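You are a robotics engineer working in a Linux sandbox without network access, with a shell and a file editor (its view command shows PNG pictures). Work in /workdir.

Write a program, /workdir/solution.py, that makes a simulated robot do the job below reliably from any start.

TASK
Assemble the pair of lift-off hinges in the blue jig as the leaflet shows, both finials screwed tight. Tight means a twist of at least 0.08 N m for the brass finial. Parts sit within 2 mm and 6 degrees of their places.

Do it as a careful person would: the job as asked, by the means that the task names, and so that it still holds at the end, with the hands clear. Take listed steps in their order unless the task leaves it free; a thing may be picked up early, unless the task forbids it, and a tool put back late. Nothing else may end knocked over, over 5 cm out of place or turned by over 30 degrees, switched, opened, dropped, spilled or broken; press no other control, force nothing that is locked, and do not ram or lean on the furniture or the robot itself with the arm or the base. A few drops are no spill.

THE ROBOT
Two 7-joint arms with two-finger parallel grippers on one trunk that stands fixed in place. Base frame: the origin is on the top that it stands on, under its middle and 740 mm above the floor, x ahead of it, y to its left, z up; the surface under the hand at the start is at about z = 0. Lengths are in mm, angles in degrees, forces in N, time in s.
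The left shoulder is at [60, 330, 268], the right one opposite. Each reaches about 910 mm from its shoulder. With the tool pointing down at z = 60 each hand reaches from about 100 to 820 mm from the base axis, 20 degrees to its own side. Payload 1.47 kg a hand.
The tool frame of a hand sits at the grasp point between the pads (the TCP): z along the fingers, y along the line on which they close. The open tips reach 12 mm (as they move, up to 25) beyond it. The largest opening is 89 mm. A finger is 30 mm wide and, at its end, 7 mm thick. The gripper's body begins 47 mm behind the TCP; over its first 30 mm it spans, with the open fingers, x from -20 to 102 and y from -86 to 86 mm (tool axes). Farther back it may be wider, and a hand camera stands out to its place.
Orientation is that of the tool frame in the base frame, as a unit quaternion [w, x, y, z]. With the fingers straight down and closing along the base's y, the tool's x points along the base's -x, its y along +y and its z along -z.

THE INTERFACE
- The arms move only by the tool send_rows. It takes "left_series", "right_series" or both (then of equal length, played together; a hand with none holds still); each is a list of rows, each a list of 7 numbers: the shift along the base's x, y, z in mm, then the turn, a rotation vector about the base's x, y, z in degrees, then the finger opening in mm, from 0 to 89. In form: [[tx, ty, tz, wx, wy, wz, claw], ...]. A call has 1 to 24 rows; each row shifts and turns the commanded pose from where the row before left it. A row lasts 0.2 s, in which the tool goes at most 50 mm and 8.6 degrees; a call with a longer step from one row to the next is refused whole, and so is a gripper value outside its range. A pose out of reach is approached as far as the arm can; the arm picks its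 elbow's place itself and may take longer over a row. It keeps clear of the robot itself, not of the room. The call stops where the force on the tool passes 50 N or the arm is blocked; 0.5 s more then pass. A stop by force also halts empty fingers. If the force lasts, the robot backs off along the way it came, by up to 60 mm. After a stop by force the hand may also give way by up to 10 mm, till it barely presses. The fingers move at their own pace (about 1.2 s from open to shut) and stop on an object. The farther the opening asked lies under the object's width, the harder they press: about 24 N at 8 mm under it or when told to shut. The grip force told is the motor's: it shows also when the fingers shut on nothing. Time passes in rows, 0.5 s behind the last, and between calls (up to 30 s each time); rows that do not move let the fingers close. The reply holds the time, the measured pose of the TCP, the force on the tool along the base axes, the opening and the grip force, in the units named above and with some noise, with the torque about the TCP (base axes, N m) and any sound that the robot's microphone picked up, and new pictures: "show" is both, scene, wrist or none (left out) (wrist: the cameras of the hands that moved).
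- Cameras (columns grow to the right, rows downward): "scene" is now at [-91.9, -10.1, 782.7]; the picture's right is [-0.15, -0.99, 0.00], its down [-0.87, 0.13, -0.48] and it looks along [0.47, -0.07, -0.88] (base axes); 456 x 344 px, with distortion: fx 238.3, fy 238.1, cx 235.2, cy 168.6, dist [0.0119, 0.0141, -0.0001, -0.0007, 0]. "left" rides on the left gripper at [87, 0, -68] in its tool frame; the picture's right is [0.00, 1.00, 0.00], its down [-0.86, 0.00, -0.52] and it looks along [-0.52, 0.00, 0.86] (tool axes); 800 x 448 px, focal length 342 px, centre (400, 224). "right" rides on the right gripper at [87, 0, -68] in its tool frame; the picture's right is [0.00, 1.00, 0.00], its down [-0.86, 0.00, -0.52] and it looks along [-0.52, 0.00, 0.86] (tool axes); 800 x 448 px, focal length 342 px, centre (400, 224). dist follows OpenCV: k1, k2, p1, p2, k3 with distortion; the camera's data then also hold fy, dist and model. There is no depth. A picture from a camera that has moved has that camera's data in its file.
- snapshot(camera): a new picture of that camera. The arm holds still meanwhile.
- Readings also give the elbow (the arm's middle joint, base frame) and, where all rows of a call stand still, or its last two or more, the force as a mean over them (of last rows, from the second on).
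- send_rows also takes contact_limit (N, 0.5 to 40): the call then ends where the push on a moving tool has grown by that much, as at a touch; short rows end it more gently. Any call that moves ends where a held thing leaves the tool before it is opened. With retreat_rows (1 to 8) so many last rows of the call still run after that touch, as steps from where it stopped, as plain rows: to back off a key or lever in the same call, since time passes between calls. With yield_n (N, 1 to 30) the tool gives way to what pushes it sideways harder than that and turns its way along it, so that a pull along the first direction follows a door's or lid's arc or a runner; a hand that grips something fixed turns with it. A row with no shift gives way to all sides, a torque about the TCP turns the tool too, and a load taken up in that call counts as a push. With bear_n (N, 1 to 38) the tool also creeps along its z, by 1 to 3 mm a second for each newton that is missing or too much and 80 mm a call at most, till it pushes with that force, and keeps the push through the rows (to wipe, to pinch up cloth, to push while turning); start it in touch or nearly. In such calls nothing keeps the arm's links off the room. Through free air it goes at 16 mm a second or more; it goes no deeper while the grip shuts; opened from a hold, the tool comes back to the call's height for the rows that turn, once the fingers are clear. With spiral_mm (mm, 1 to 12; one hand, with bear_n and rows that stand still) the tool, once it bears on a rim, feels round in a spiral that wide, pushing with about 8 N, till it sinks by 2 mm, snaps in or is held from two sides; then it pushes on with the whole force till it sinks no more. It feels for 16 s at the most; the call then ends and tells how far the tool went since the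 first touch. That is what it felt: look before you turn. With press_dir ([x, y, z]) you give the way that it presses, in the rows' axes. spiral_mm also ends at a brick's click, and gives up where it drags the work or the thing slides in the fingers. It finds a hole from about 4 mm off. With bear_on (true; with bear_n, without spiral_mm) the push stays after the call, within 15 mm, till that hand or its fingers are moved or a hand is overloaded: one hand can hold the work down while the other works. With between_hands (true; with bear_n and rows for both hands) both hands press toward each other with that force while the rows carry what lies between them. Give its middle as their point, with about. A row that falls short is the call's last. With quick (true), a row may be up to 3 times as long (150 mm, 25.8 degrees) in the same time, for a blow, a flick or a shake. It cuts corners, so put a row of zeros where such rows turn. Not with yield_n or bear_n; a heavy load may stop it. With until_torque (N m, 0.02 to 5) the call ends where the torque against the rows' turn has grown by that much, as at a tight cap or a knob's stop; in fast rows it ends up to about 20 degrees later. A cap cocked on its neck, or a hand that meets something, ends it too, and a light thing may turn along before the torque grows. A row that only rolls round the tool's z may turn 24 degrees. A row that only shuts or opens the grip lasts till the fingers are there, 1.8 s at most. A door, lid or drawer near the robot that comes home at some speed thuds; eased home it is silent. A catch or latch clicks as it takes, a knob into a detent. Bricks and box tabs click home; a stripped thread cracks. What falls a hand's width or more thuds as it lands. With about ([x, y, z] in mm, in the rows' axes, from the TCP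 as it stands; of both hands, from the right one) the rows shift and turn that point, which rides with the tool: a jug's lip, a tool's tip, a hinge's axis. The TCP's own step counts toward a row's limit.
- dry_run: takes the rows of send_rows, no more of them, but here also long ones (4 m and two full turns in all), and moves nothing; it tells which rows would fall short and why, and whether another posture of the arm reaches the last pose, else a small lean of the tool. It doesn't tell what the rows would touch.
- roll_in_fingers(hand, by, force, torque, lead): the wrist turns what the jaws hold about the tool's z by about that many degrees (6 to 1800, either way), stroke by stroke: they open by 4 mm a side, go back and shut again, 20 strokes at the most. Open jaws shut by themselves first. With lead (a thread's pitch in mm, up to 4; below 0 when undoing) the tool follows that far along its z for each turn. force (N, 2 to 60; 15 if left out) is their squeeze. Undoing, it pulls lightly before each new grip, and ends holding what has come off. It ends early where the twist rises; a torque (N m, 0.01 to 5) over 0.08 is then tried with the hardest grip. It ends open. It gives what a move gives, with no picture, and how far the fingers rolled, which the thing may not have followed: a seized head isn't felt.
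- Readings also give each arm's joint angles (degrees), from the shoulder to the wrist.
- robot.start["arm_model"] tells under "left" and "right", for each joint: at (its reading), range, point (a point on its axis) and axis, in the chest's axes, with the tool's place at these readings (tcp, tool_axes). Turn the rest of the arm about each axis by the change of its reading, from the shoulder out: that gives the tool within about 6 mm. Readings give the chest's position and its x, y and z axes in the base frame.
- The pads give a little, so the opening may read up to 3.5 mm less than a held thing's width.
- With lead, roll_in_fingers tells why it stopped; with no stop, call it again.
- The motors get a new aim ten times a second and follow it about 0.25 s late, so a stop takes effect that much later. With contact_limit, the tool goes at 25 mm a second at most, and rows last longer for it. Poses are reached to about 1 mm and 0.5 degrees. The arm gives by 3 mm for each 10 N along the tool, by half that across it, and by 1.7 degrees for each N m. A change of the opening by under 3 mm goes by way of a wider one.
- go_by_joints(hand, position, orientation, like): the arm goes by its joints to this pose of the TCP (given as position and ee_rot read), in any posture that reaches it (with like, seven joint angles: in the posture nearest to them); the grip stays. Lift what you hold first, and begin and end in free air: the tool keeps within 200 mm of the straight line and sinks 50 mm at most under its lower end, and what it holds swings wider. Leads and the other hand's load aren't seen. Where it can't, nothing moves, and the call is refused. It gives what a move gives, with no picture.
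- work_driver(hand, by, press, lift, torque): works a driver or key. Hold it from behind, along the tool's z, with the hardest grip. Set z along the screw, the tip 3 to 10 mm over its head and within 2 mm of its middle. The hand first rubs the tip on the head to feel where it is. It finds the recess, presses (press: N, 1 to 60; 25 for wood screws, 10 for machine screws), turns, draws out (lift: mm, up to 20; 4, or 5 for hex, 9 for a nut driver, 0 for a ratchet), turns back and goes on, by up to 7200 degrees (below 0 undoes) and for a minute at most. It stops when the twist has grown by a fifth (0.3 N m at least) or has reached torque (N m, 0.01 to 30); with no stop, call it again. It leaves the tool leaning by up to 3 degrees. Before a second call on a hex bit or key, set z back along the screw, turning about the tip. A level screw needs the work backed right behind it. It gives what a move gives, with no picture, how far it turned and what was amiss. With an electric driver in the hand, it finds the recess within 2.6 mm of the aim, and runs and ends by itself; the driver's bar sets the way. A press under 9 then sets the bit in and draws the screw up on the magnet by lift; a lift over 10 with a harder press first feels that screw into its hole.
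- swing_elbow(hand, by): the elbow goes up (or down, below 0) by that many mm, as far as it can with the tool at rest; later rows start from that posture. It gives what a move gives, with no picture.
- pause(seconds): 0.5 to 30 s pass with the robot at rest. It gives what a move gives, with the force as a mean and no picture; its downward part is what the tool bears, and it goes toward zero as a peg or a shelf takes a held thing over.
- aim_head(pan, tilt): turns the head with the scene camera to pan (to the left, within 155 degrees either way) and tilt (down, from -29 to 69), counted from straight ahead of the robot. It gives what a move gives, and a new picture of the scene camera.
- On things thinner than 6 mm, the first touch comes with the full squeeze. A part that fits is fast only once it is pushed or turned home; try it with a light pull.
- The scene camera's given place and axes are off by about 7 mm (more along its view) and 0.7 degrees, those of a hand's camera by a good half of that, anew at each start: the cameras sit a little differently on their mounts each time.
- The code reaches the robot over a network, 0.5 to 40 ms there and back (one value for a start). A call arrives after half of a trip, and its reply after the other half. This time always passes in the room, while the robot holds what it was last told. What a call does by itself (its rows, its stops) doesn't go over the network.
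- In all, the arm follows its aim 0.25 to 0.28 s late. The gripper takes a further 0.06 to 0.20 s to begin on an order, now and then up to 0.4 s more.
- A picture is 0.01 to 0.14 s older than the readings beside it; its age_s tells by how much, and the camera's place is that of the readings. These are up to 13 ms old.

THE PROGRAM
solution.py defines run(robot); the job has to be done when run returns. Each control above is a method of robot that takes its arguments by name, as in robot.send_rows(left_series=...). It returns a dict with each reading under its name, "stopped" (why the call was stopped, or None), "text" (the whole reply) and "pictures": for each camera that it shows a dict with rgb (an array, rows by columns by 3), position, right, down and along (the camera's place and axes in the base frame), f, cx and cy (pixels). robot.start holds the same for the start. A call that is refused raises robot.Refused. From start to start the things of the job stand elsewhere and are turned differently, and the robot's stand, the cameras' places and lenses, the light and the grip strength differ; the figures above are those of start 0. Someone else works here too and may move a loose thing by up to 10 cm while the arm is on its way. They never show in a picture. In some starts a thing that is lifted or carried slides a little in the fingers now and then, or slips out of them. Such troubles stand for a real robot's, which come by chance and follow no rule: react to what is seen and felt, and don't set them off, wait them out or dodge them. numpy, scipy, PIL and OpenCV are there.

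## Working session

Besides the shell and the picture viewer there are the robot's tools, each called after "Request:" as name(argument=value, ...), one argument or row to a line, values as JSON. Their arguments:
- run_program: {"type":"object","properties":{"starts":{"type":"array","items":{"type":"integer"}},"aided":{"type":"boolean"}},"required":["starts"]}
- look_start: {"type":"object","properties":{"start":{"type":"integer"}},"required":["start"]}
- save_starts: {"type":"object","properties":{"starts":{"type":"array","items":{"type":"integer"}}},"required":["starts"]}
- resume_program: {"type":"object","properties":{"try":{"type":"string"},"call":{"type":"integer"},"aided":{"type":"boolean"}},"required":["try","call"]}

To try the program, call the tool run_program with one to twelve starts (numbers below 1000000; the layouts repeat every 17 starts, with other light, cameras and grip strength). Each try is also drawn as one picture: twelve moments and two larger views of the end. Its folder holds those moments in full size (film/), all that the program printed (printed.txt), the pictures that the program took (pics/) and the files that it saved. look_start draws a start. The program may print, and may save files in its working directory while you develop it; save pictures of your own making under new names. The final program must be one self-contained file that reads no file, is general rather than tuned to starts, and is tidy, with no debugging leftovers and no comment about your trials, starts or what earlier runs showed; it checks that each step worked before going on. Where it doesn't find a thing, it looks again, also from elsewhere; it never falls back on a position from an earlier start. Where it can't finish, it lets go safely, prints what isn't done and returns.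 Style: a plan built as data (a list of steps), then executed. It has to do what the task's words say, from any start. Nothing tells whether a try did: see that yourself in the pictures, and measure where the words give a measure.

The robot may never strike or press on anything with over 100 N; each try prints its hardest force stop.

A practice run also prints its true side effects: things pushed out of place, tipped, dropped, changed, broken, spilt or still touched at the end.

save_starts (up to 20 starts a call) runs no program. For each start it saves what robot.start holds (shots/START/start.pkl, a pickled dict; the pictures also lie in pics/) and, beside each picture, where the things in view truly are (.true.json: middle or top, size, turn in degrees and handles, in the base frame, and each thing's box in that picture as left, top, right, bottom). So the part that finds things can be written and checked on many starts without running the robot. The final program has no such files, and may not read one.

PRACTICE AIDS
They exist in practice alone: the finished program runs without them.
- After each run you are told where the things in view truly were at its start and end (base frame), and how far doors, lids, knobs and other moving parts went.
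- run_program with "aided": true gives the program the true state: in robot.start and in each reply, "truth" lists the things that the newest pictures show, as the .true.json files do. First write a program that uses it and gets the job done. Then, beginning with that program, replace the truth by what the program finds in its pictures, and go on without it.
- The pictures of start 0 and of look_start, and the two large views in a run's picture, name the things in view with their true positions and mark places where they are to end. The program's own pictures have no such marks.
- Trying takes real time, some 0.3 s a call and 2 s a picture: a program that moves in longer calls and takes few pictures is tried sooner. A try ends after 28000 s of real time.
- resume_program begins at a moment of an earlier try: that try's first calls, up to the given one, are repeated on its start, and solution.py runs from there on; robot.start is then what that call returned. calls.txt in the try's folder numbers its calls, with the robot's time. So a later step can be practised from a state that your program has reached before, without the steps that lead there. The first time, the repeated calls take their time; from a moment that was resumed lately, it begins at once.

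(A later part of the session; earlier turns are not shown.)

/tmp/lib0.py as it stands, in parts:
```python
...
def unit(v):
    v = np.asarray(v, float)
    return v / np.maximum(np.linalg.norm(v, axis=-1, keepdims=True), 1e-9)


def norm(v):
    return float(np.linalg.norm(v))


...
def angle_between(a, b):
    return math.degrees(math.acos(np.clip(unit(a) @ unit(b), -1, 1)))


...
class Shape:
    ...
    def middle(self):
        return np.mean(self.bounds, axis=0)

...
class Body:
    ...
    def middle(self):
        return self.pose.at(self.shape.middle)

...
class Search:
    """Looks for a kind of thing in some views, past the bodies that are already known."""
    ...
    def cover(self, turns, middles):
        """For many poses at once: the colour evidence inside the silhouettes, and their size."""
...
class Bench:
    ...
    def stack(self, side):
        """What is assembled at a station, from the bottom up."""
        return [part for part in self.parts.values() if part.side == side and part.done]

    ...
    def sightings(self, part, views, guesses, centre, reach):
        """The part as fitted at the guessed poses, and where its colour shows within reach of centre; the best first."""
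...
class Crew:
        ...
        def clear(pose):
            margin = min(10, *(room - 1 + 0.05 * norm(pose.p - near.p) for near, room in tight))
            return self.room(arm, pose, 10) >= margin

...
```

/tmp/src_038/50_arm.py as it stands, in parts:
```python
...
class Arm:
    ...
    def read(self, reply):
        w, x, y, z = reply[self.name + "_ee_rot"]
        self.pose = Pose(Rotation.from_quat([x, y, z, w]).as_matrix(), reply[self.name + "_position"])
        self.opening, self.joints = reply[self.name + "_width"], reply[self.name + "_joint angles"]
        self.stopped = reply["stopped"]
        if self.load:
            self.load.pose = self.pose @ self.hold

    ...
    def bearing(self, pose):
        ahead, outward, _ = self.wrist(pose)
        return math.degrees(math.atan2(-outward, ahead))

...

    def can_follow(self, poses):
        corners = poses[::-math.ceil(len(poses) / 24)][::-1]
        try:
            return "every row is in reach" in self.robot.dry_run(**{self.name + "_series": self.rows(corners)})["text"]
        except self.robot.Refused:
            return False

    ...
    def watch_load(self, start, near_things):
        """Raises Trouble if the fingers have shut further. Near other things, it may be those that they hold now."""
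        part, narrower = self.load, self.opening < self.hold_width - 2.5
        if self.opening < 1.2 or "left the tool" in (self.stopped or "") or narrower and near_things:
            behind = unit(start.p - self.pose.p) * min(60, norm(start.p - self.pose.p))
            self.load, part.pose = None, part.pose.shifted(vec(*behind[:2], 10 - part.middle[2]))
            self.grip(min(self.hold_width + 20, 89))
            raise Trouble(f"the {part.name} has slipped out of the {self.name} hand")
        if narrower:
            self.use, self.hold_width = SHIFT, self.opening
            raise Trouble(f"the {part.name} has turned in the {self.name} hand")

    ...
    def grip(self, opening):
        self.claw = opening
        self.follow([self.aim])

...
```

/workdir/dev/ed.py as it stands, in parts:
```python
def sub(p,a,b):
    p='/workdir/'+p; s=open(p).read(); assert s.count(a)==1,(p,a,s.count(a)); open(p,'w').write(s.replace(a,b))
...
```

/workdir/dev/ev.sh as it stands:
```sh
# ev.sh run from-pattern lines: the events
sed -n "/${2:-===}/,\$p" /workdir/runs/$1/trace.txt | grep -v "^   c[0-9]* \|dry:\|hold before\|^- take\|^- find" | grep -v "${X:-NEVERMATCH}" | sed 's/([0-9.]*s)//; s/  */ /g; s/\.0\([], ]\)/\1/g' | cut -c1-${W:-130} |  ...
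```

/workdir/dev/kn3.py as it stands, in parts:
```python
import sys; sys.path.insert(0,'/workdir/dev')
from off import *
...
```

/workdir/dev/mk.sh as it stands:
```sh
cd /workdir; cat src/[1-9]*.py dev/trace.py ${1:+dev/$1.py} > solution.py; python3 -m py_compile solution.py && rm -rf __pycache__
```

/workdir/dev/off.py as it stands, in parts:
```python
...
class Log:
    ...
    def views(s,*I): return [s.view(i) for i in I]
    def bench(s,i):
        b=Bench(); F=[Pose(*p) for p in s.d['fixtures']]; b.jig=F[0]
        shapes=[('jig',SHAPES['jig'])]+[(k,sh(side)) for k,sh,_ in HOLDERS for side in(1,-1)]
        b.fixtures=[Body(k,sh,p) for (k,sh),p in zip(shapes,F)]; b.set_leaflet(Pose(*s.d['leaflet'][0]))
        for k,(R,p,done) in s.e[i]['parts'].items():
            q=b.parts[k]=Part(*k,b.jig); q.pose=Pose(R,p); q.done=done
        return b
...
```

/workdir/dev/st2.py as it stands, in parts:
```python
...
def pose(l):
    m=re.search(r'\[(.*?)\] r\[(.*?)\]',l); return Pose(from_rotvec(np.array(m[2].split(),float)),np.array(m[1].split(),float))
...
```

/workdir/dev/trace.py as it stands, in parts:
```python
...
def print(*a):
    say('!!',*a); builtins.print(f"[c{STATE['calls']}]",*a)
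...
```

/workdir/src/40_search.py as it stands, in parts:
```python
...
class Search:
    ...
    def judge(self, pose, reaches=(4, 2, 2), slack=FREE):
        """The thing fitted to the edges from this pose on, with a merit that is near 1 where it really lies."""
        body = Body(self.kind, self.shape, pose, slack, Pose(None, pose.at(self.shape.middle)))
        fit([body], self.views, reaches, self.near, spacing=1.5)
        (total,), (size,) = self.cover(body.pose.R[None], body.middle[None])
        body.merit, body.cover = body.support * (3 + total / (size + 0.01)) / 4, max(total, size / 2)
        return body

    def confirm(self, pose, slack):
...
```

View /tmp/m.png

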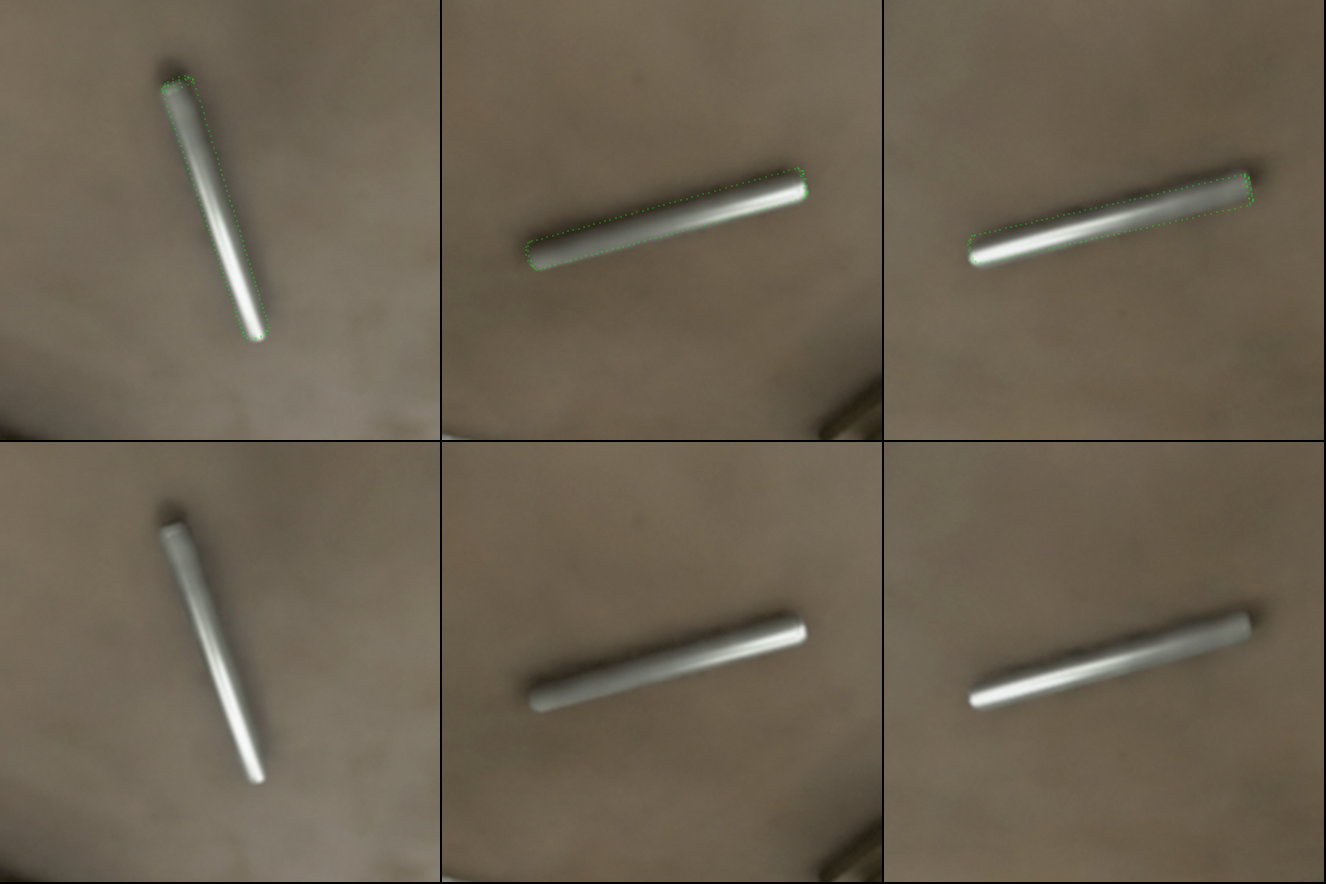

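```bash
cd /workdir && grep -n "^   c4[0-9][0-9] r \|^   c3[89][0-9] r " runs/038_start75/trace.txt | sed 's/  */ /g; s/ e\[.*w[0-9.]* j/ j/' | cut -c1-150 | head -30; echo; for r in runs/03[1-8]*; do n=$(grep -o "j\[-\?[0-9]*, -\?[0-9]*, -\?[0-9]*" $r/trace.txt | tr -d 'j[' | awk -F, '{s=$1+$3; if (s>200||s<-200) c++} END{print c+0}'); [ $n -gt 0 ] && echo $r $n; done
```

```text
546: c380 r t598.7 n9 p[ 241.2 -122.8 279.6] y180 l15 j[0, -68, 38, 149, 30, 79, 19] 
548: c383 r t600.9 n8 p[261.7 27.3 260. ] y215 l15 j[-27, -59, 68, 120, 40, 84, 62] 
550: c386 r t603.2 n9 p[ 295.1 -178.3 189.9] y255 l20 j[-31, -70, 63, 147, 38, 82, 75] 
556: c389 r t613.1 n18 p[ 464.2 -180.9 100.4] y150 l0 j[-49, 11, 69, 135, -16, 42, 2] 
558: c392 r t617.1 n17 p[ 483.5 -179.7 99.3] y240 l15 j[-43, 18, 58, 128, -1, 46, 75] 
560: c396 r t624.4 n30 p[ 475.6 -167.7 98.1] y60 l15 j[-44, 24, 74, 130, -49, 55, -57] 
571: c398 r t629.0 n2 p[ 477.2 -168.4 142.4] y60 l15 j[-54, 20, 85, 128, -42, 59, -63] 
572: c400 r t633.5 n19 p[ 352.4 -441.7 230.2] y180 l0 j[-140, 50, 132, 143, -36, 79, 13] 
574: c403 r t637.0 n15 p[ 330. -521. 229.7] y270 l15 j[-156, 38, 124, 134, -18, 77, 71] 
576: c407 r t643.5 n27 p[ 329.3 -363.3 230.4] y90 l15 j[-114, 60, 137, 148, -47, 96, -46] 
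583: c410 r t649.4 n16 p[109.3 -61. 229.7] y180 l15 j[-83, 40, 156, 149, -1, 72, 79] 
585: c413 r t651.4 n7 p[ 98.5 -102.6 228.9] y210 l15 j[-89, 59, 160, 160, -3, 72, 110] 
587: c416 r t653.4 n7 p[ 45. -88.5 163. ] y240 l15 j[-81, 62, 166, 175, -6, 53, 154] 
602: c423 r t666.1 n34 p[ -40.2 -157. 161.3] y150 l15 j[-51, 60, 155, 170, -7, 68, 89] 
614: c436 r t668.1 n3 p[ -40.1 -156.7 161.6] y150 l15 j[-51, 60, 155, 170, -7, 68, 89] 
635: c459 r t679.2 n40 p[ -94.8 -181.8 162.6] y30 l0 j[-17, 58, 154, 168, -23, 70, 7] 
641: c464 r t683.9 n11 p[ -18.8 -464.6 230.1] y330 l15 j[70, 57, 166, 156, -4, 93, 34] 
643: c467 r t687.7 n16 p[ 90.3 -492.6 228.1] y240 l15 j[134, 56, 159, 154, -16, 95, 5] 
645: c470 r t689.7 n7 p[ 119. -464.6 228. ] y210 l15 j[147, 61, 165, 158, -16, 98, -9] 
657: c473 r t698.6 n19 p[ 281. -383.2 318. ] y90 l0 j[175, 51, 175, 142, -4, 89, -98] 

runs/031_start73 20
runs/032_start69 12
runs/038_start75 29
```

```bash
cd /workdir && for r in 031_start73 032_start69; do grep "^   c[0-9]* [lr] " runs/$r/trace.txt | sed 's/  */ /g; s/ e\[.*w[0-9.]* j/ j/' | awk '{match($0,/j\[.*\]/); split(substr($0,RSTART+2,RLENGTH-3),a,", "); s=a[1]+a[3]; bad=(s>200||s<-200); if (bad && !was[$2]) {print prev[$2]; print $0; print ""} was[$2]=bad; prev[$2]=$0}' | head -12; done
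```

```text
 c602 l t920.6 n16 p[-44.1 409.4 231.1] y328 l15 j[8, 65, -161, 158, 13, 100, -17] 
 c605 l t923.5 n11 p[-43.5 301.6 232.1] y28 l15 j[-46, 71, -164, 160, 12, 105, -13] 

 c846 l t1265.9 n16 p[-42.8 409. 233. ] y328 l15 j[8, 65, -162, 157, 12, 100, -17] 
 c849 l t1268.8 n11 p[-42.7 302.4 232.4] y29 l15 j[-46, 71, -164, 160, 12, 105, -13] 

 c1051 l t1560.9 n16 p[-41.8 412.2 229.7] y328 l15 j[8, 65, -161, 158, 13, 100, -16] 
 c1054 l t1563.8 n11 p[-41.7 305.9 229.5] y28 l15 j[-46, 72, -164, 160, 12, 105, -12] 

 c1256 l t1857.0 n16 p[-42.6 413.4 230.4] y329 l15 j[8, 64, -161, 158, 14, 100, -16] 
 c1259 l t1859.8 n11 p[-42.5 306.9 229.9] y29 l15 j[-46, 72, -163, 160, 13, 106, -12] 

 c371 r t624.0 n27 p[ -61.4 -259.6 231.6] y60 l15 j[92, -72, 30, 156, 25, 108, -17] 
 c374 r t629.2 n20 p[ -61.8 -419.2 230.9] y300 l15 j[168, -74, 36, 155, 22, 102, -60] 

 c535 r t868.6 n27 p[ -58.3 -258.1 230.8] y60 l15 j[91, -72, 30, 156, 24, 108, -18] 
 c538 r t873.5 n20 p[ -56.8 -398.2 230.5] y302 l15 j[175, -71, 29, 158, 15, 100, -53] 

 c549 r t914.6 n1 p[-131.8 -434.1 187.8] y360 l1 j[153, -73, 43, 160, 41, 89, -14] 
 c551 r t918.9 n18 p[ -93.4 -446.8 231.7] y242 l15 j[166, -85, 43, 156, 30, 96, -118] 
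```

```bash
cd /workdir && export OMP_NUM_THREADS=1 OPENBLAS_NUM_THREADS=1 && python3 - <<'E'
import sys; sys.path.insert(0,'/workdir/dev')
from ed import *
sub('src/50_arm.py','''    def can_follow(self, poses):
        corners''','''    def can_follow(self, poses):
        """The wrist may not pass over or behind the shoulder, round which the arm would wind itself."""
        if np.abs(np.diff([self.bearing(pose) for pose in (self.aim, *poses)])).max() > 45:
            return False
        corners''')
sub('src/50_arm.py','''        self.claw = opening
        self.follow''','''        self.claw = min(opening, 89)
        self.follow''')
sub('src/50_arm.py','self.grip(min(self.hold_width + 20, 89))','self.grip(self.hold_width + 20)')
E
cat > /tmp/t4.py <<'E'
import sys,re; sys.path.insert(0,'/workdir/dev')
from off import *
def stripe(s, body):
    aside = 10 * unit(np.cross(Z, body.pose.R[:, 2]) + 1e-6 * X)
    totals, sizes = s.cover(np.stack([body.pose.R] * 3), body.middle + np.outer((0,1,-1),aside))
    fills = totals / (sizes + 0.01)
    return (fills[0] - fills[1:].max()) / 2
_j=Search.judge
def judge(s,*a,**k):
    b=_j(s,*a,**k); b.stripe=stripe(s,b); b.nv=len(s.views); return b
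Search.judge=judge
runs=sorted(glob.glob('/workdir/runs/03[1-8]_*'))[int(sys.argv[1])::2]
for d in runs:
    T=open(d+'/trace.txt').read().split('\n'); L=None; last=None; n=0
    for k,l in enumerate(T):
        m=re.match(r'- find (\w+) pin',l)
        if not m: continue
        idx=[]
        for q in T[k+1:k+200]:
            if 'recognise' in q: break
            mm=re.search(r'view (\d+)$',q)
            if mm: idx.append(int(mm[1]))
        if len(idx)!=3: continue
        L=L or Log(os.path.basename(d)); b=L.bench(idx[-1]); p=b.parts['pin',1 if m[1]=='left' else -1]
        if last is not None and norm(last-p.middle)<10 or n>3: continue
        last=p.middle; n+=1
        R=b.sightings(p,L.views(*idx),[],p.middle,130)
        R=[r for r in R if max(r.merit,(r.support+r.stripe)/2)>0.3]
        print(d[-11:],idx[0],' | '.join(f"m{r.merit:.2f} s{r.support:.2f} c{r.stripe:.2f} v{r.nv} {r.middle.round().astype(int).tolist()} t{angle_between(r.pose.R[:,2],Z):.0f}" for r in R[:3]),flush=True)
        L.cache.clear()
E
(python3 /tmp/t4.py 0 > /tmp/a0 2>&1 & python3 /tmp/t4.py 1 > /tmp/a1 2>&1; wait); cat /tmp/a0 /tmp/a1 | sed 's/_start/ /; s/, /,/g'
```

```text
032 69 43 m0.58 s0.76 c0.67 v3 [280,43,48] t0 | m0.17 s0.67 c0.20 v1 [345,-48,105] t151 | m0.11 s0.40 c0.36 v1 [218,-50,100] t68
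032 69 46 m0.05 s0.58 c0.45 v2 [280,43,47] t0
032 69 76 
032 69 83 m0.36 s0.41 c0.12 v3 [-19,-338,37] t29
034 73 39 m0.61 s0.75 c0.47 v3 [330,-136,48] t0 | m0.37 s0.54 c0.06 v1 [334,-53,63] t145 | m0.32 s0.44 c-0.03 v3 [304,-154,37] t170
035 78 47 m0.72 s0.72 c0.98 v2 [216,96,5] t90
035 78 57 m0.43 s0.57 c0.14 v1 [246,108,37] t0
037 70 63 m0.36 s0.38 c0.87 v2 [241,-75,4] t90 | m0.18 s0.64 c-0.01 v1 [240,-177,107] t88 | m0.15 s0.53 c0.24 v1 [234,-220,105] t82
037 75 152 
037 75 168 
037 77 63 m0.73 s0.77 c0.88 v3 [246,-108,4] t90 | m0.09 s0.61 c0.21 v2 [346,18,-8] t24
038 70 74 m0.44 s0.51 c0.70 v3 [304,-302,4] t90
038 73 40 m0.48 s0.58 c0.65 v3 [267,-267,27] t115
038 76 55 m0.29 s0.59 c0.28 v3 [331,27,37] t0 | m0.16 s0.59 c0.07 v1 [196,-23,103] t72 | m0.12 s0.44 c0.33 v2 [194,38,49] t116
038 76 85 m0.36 s0.45 c0.28 v1 [360,-108,59] t48 | m0.25 s0.29 c0.59 v3 [369,-6,48] t149 | m0.16 s0.41 c0.37 v3 [323,-6,20] t63
038 76 107 m0.76 s0.82 c0.85 v3 [217,46,4] t90
031 71 28 m0.31 s0.86 c-0.11 v2 [278,45,4] t90 | m0.13 s0.14 c0.50 v2 [253,-78,14] t90
032 73 27 m0.38 s0.46 c-0.02 v2 [167,27,38] t0
032 73 43 
034 76 45 m0.34 s0.41 c0.36 v3 [360,-177,14] t90 | m0.24 s0.27 c0.41 v3 [319,-148,103] t132 | m0.21 s0.21 c0.39 v3 [308,-136,43] t131
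034 76 115 m0.66 s0.74 c0.75 v3 [242,42,4] t90
035 79 56 m0.41 s0.47 c0.26 v2 [359,-298,47] t0 | m0.29 s1.00 c0.01 v1 [346,-337,106] t85 | m0.21 s0.73 c0.11 v1 [228,-275,129] t141
037 74 48 m0.71 s0.75 c0.87 v3 [245,-313,28] t90
037 76 43 m0.51 s0.58 c0.48 v3 [200,61,14] t108 | m0.33 s0.53 c0.36 v1 [352,-128,43] t150 | m0.22 s0.29 c0.38 v1 [365,-125,37] t0
037 76 59 m0.71 s0.97 c0.01 v1 [311,-215,104] t100 | m0.40 s0.40 c0.55 v2 [356,-162,14] t90 | m0.12 s0.29 c0.32 v3 [323,-126,52] t47
037 76 62 m0.20 s0.66 c0.00 v1 [354,-260,100] t90 | m0.19 s0.73 c0.49 v1 [360,-49,139] t41 | m0.10 s0.36 c0.27 v3 [392,-201,113] t79
037 79 72 m0.67 s0.72 c0.85 v3 [306,8,4] t90 | m0.58 s0.74 c0.06 v2 [357,-99,14] t90
037 79 76 m0.60 s0.62 c0.93 v3 [206,-95,4] t90
037 79 90 
038 72 63 m0.74 s0.75 c0.97 v3 [301,-96,4] t90
038 72 67 m0.44 s0.50 c0.76 v3 [479,-318,4] t90 | m0.18 s0.62 c0.04 v1 [385,-344,88] t109
038 75 65 m0.75 s0.78 c0.86 v3 [305,-114,5] t89
038 75 69 m0.37 s0.40 c0.84 v3 [479,-170,4] t90
038 75 177 m0.23 s0.34 c0.43 v2 [353,125,44] t151 | m0.18 s0.26 c0.48 v2 [358,112,59] t156
038 78 54 m0.51 s0.52 c0.94 v3 [203,168,18] t67
```

```bash
cd /workdir && export OMP_NUM_THREADS=1 OPENBLAS_NUM_THREADS=1 && python3 - <<'E'
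import sys; sys.path.insert(0,'/workdir/dev')
from ed import *
sub('src/40_search.py','''        (total,), (size,) = self.cover(body.pose.R[None], body.middle[None])
        body.merit, body.cover = body.support * (3 + total / (size + 0.01)) / 4, max(total, size / 2)
        return body
''','''        beside = np.outer((0, 10, -10), unit(np.cross(Z, body.pose.R[:, 2]) + 1e-6 * X))
        totals, sizes = self.cover(np.stack([body.pose.R] * 3), body.middle + beside)
        fill, *fills_beside = totals / (sizes + 0.01)
        body.merit, body.cover = body.support * (3 + fill) / 4, max(totals[0], sizes[0] / 2)
        if self.kind == "pin":      # its round sides melt into its shadow, but it stands out as a stripe
            body.merit = math.sqrt(body.support * max((fill - max(fills_beside)) / 2, 0.15))
        return body
''')
E
sed -i 's/^R=.*//; s/R=\[r for r in R if max(r.merit,(r.support+r.stripe)\/2)>0.3\]/R=[r for r in R if r.merit>0.3]/' /tmp/t4.py
(python3 /tmp/t4.py 0 > /tmp/a0 2>&1 & python3 /tmp/t4.py 1 > /tmp/a1 2>&1; wait); cat /tmp/a0 /tmp/a1 | sed 's/_start/ /; s/, /,/g'
```

```text
032 69 43 m0.61 s0.76 c0.67 v3 [280,43,48] t0
032 69 46 
032 69 76 
032 69 83 
034 73 39 m0.54 s0.75 c0.47 v3 [330,-136,48] t0
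035 78 47 m0.84 s0.72 c0.98 v2 [216,96,5] t90
035 78 57 m0.56 s0.62 c0.69 v3 [160,5,38] t0
037 70 63 m0.60 s0.42 c0.87 v2 [240,-75,4] t90
037 75 152 
037 75 168 
037 77 63 m0.82 s0.77 c0.88 v3 [246,-108,4] t90
038 70 74 m0.60 s0.51 c0.70 v3 [304,-302,4] t90
038 73 40 m0.61 s0.58 c0.65 v3 [267,-267,27] t115
038 76 55 
038 76 85 m0.38 s0.29 c0.59 v3 [369,-6,48] t149 | m0.32 s0.45 c0.28 v1 [360,-108,59] t48
038 76 107 m0.84 s0.82 c0.85 v3 [217,46,4] t90
031 71 28 
032 73 27 m0.33 s0.46 c-0.02 v2 [167,27,38] t0
032 73 43 
034 76 45 m0.33 s0.41 c0.36 v3 [360,-177,14] t90 | m0.33 s0.27 c0.41 v3 [319,-148,103] t132
034 76 115 m0.75 s0.74 c0.75 v3 [242,42,4] t90
035 79 56 
037 74 48 m0.81 s0.75 c0.87 v3 [245,-313,28] t90
037 76 43 m0.53 s0.58 c0.48 v3 [200,61,14] t108 | m0.35 s0.37 c0.37 v1 [357,-120,60] t25 | m0.31 s0.29 c0.38 v1 [365,-125,37] t0
037 76 59 m0.47 s0.40 c0.55 v2 [356,-162,14] t90
037 76 62 
037 79 72 m0.78 s0.72 c0.85 v3 [306,8,4] t90
037 79 76 m0.76 s0.62 c0.93 v3 [206,-95,4] t90
037 79 90 
038 72 63 m0.85 s0.75 c0.97 v3 [301,-96,4] t90
038 72 67 m0.60 s0.44 c0.83 v3 [479,-319,4] t90
038 75 65 m0.82 s0.78 c0.86 v3 [305,-114,5] t91
038 75 69 m0.53 s0.31 c0.89 v3 [480,-171,4] t92
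038 75 177 m0.33 s0.27 c0.52 v2 [355,121,53] t153
038 78 54 m0.75 s0.57 c0.97 v3 [203,169,17] t110
```

```bash
cd /workdir && X="spot\|judge\|unw" sh dev/ev.sh 038_start73 "dropping left door" 34; echo; X="spot\|judge\|unw" sh dev/ev.sh 038_start76 "dropping left pin" 40
```

```text
@@@ dropping left door leaf at row 12 of 14
@@@ dropped door leaf mid [330.2 -19.7 178.6] tilt 0.2 az 101 sup 0.00 merit 0.00
 lost: opening 0.1 of 3 
!! seat: the left door leaf has slipped out of the right hand
=== seat ['left door leaf'] #1 c389 real 514
 hinge aside [ 0.4 -0.1 0. ] [0.63, 0.72, 0.72] 
 recognise True door leaf mid [454.5 48.3 120. ] tilt 95.9 az 150 
 approach left use 3 cost 1.5 open 65 stroke None room 7.1 
!! seat: the left door leaf is not where it was
=== seat ['left door leaf'] #2 c407 real 596
 recognise True door leaf mid [450.1 64.5 20.4] tilt 82.9 az -95 
 recognise True door leaf mid [ 176.5 -425.1 5.3] tilt 90.2 az 47 
 recognise True finial mid [270. -64.8 13. ] tilt 0.1 az -44 
 recognise True finial mid [ 401. -328.7 13.2] tilt 0.2 az 151 
 approach left use 4 cost 6.6 open 0 stroke [ 0. 88. 0.] room 4.7 
 recognise True door leaf mid [447.6 63. 19.8] tilt 90.8 az -99 
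 approach left use 4 cost 5.5 open 0 stroke [ 0. 100. 0.] room 4.7 
 recognise True door leaf mid [425.1 87.9 9.1] tilt 89.3 az -98 
 approach left use 3 cost 2.3 open 62 stroke None room 4.6 
 clasp left use 3 cost 2.31 hold [ -1.3 -76.4 24.8] r[-90.3 -9.8 -10. ]
- set_down
 lost: opening 0.1 of 46.8 stopped in row 7 (left hand): the held thing left the tool; the commanded pose is now the 
!! seat: the left door leaf has slipped out of the left hand
=== seat ['left door leaf'] #3 c509 real 936
 recognise True door leaf mid [409.2 116.3 6.4] tilt 90 az -113 
 approach left use 3 cost 2.8 open 63 stroke None room 5.1 
 clasp left use 3 cost 2.83 hold [ 81.9 -15.8 15.5] r[-63.7 -75.2 61.3]
- set_down
 recognise True door leaf mid [478.8 280.6 6.6] tilt 90 az -173 
 approach left use 1 cost 0.2 open 44 stroke None room 8 
 clasp left use 1 cost 0.20 hold [ 33. -23.8 14.8] r[-62.1 -73.6 62.1]
- hand_over
 hold after [ 30.9 -24.3 17.4] r[-62.8 -74. 62.1] [114, 115] sup 0.79 mid [347.7 -1.1 224.6] tilt 44.2 
 hold after [ 30.8 -24.4 17.2] r[-62.6 -73.9 62.2] [116, 117, 115] sup 0.74 mid [347.8 -0.6 224.6] tilt 44.4 

@@@ dropping left pin at row 8 of 11
@@@ dropped pin mid [316.3 19.1 167.1] tilt 0.1 az 93 sup 0.00 merit 0.00
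 lost: opening 0 of 8 
!! seat: the left pin has slipped out of the left hand
=== seat ['left pin'] #1 c294 real 645
 hinge aside [-0.2 -0.2 0. ] [0.6] 
 recognise False pin mid [316.3 19.1 10. ] tilt 0.1 az 93 
 recognise True pin mid [298.1 -41.7 3.9] tilt 90 az -91 
!! seat: no arm finds a way there
=== seat ['left pin'] #2 c359 real 810
 recognise True ring mid [243.3 199.5 26.8] tilt 0.1 az -153 
 recognise True ring mid [ 235.7 -338.1 26.8] tilt 0 az 126 
 recognise True door leaf mid [168.1 93.8 5.7] tilt 89.8 az 52 
 recognise True door leaf mid [ 479.8 -470.4 5.2] tilt 89.9 az -145 
 recognise True finial mid [442.8 287.1 13.7] tilt 0.1 az -158 
 recognise True finial mid [ 254.5 -469.9 8. ] tilt 89.9 az -145 
 recognise True pin mid [298.1 -41.7 3.9] tilt 90 az -90 
!! seat: no arm finds a way there
=== seat ['left pin'] #3 c412 real 936
 recognise False pin mid [298.1 -41.7 3.9] tilt 90 az -90 
 recognise True pin mid [132.3 -14.9 3.7] tilt 90 az 112 
 approach right use 1 cost 0 open 25 stroke None room 8 
 clasp right use 1 cost 0.00 hold [18. -0. 21.4] r[-69.3 -69.3 69.3]
- hand_over
 lost: opening 0 of 7.8 stopped in row 16 (right hand): the held thing left the tool; the commanded pose is now th
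!! seat: the left pin has slipped out of the right hand
=== seat ['left pin'] #4 c490 real 1023
 recognise True pin mid [216.8 46. 3.9] tilt 90 az 51 
 approach left use 1 cost 0 open 25 stroke None room 8 
 clasp left use 1 cost 0.00 hold [18. 0. 21.4] r[-69.3 -69.3 69.3]
- hand_over
 hold after [17.9 0.4 21.7] r[-70.1 -69.9 69.1] [111, 112] sup 0.76 mid [348.3 -1. 224.1] tilt 44.2 
 hold after [17.9 0.6 21.7] r[-69.9 -69.9 69.5] [113, 114, 112] sup 0.76 mid [348.5 -0.9 224.1] tilt 44.4 
 clasp right use 0 cost 0.00 hold [ 0. 0. 79.8] r[-127.3 -127.3 0. ]
 hold after [ 0.3 -0.1 81.1] r[-126.9 -126.9 0.8] [115, 116] sup 0.65 mid [348.4 -1. 224.4] tilt 45 
- carry_to_station
 hinge aside [ 0. 0.2 -0. ] [0.81] 
 drift pin 117 115 0.20
 hold after [ 0.3 -0.1 81.1] r[-126.9 -126.9 0.8] [117] sup 0.00 mid [329.4 -4.6 124.1] tilt 0.1 
 hinge aside [ 0. 0.2 -0. ] [0.81] 
```

```bash
cd /workdir && python3 dev/lint.py && sh dev/mk.sh
```

```text
unused ['run']
undefined set()
```

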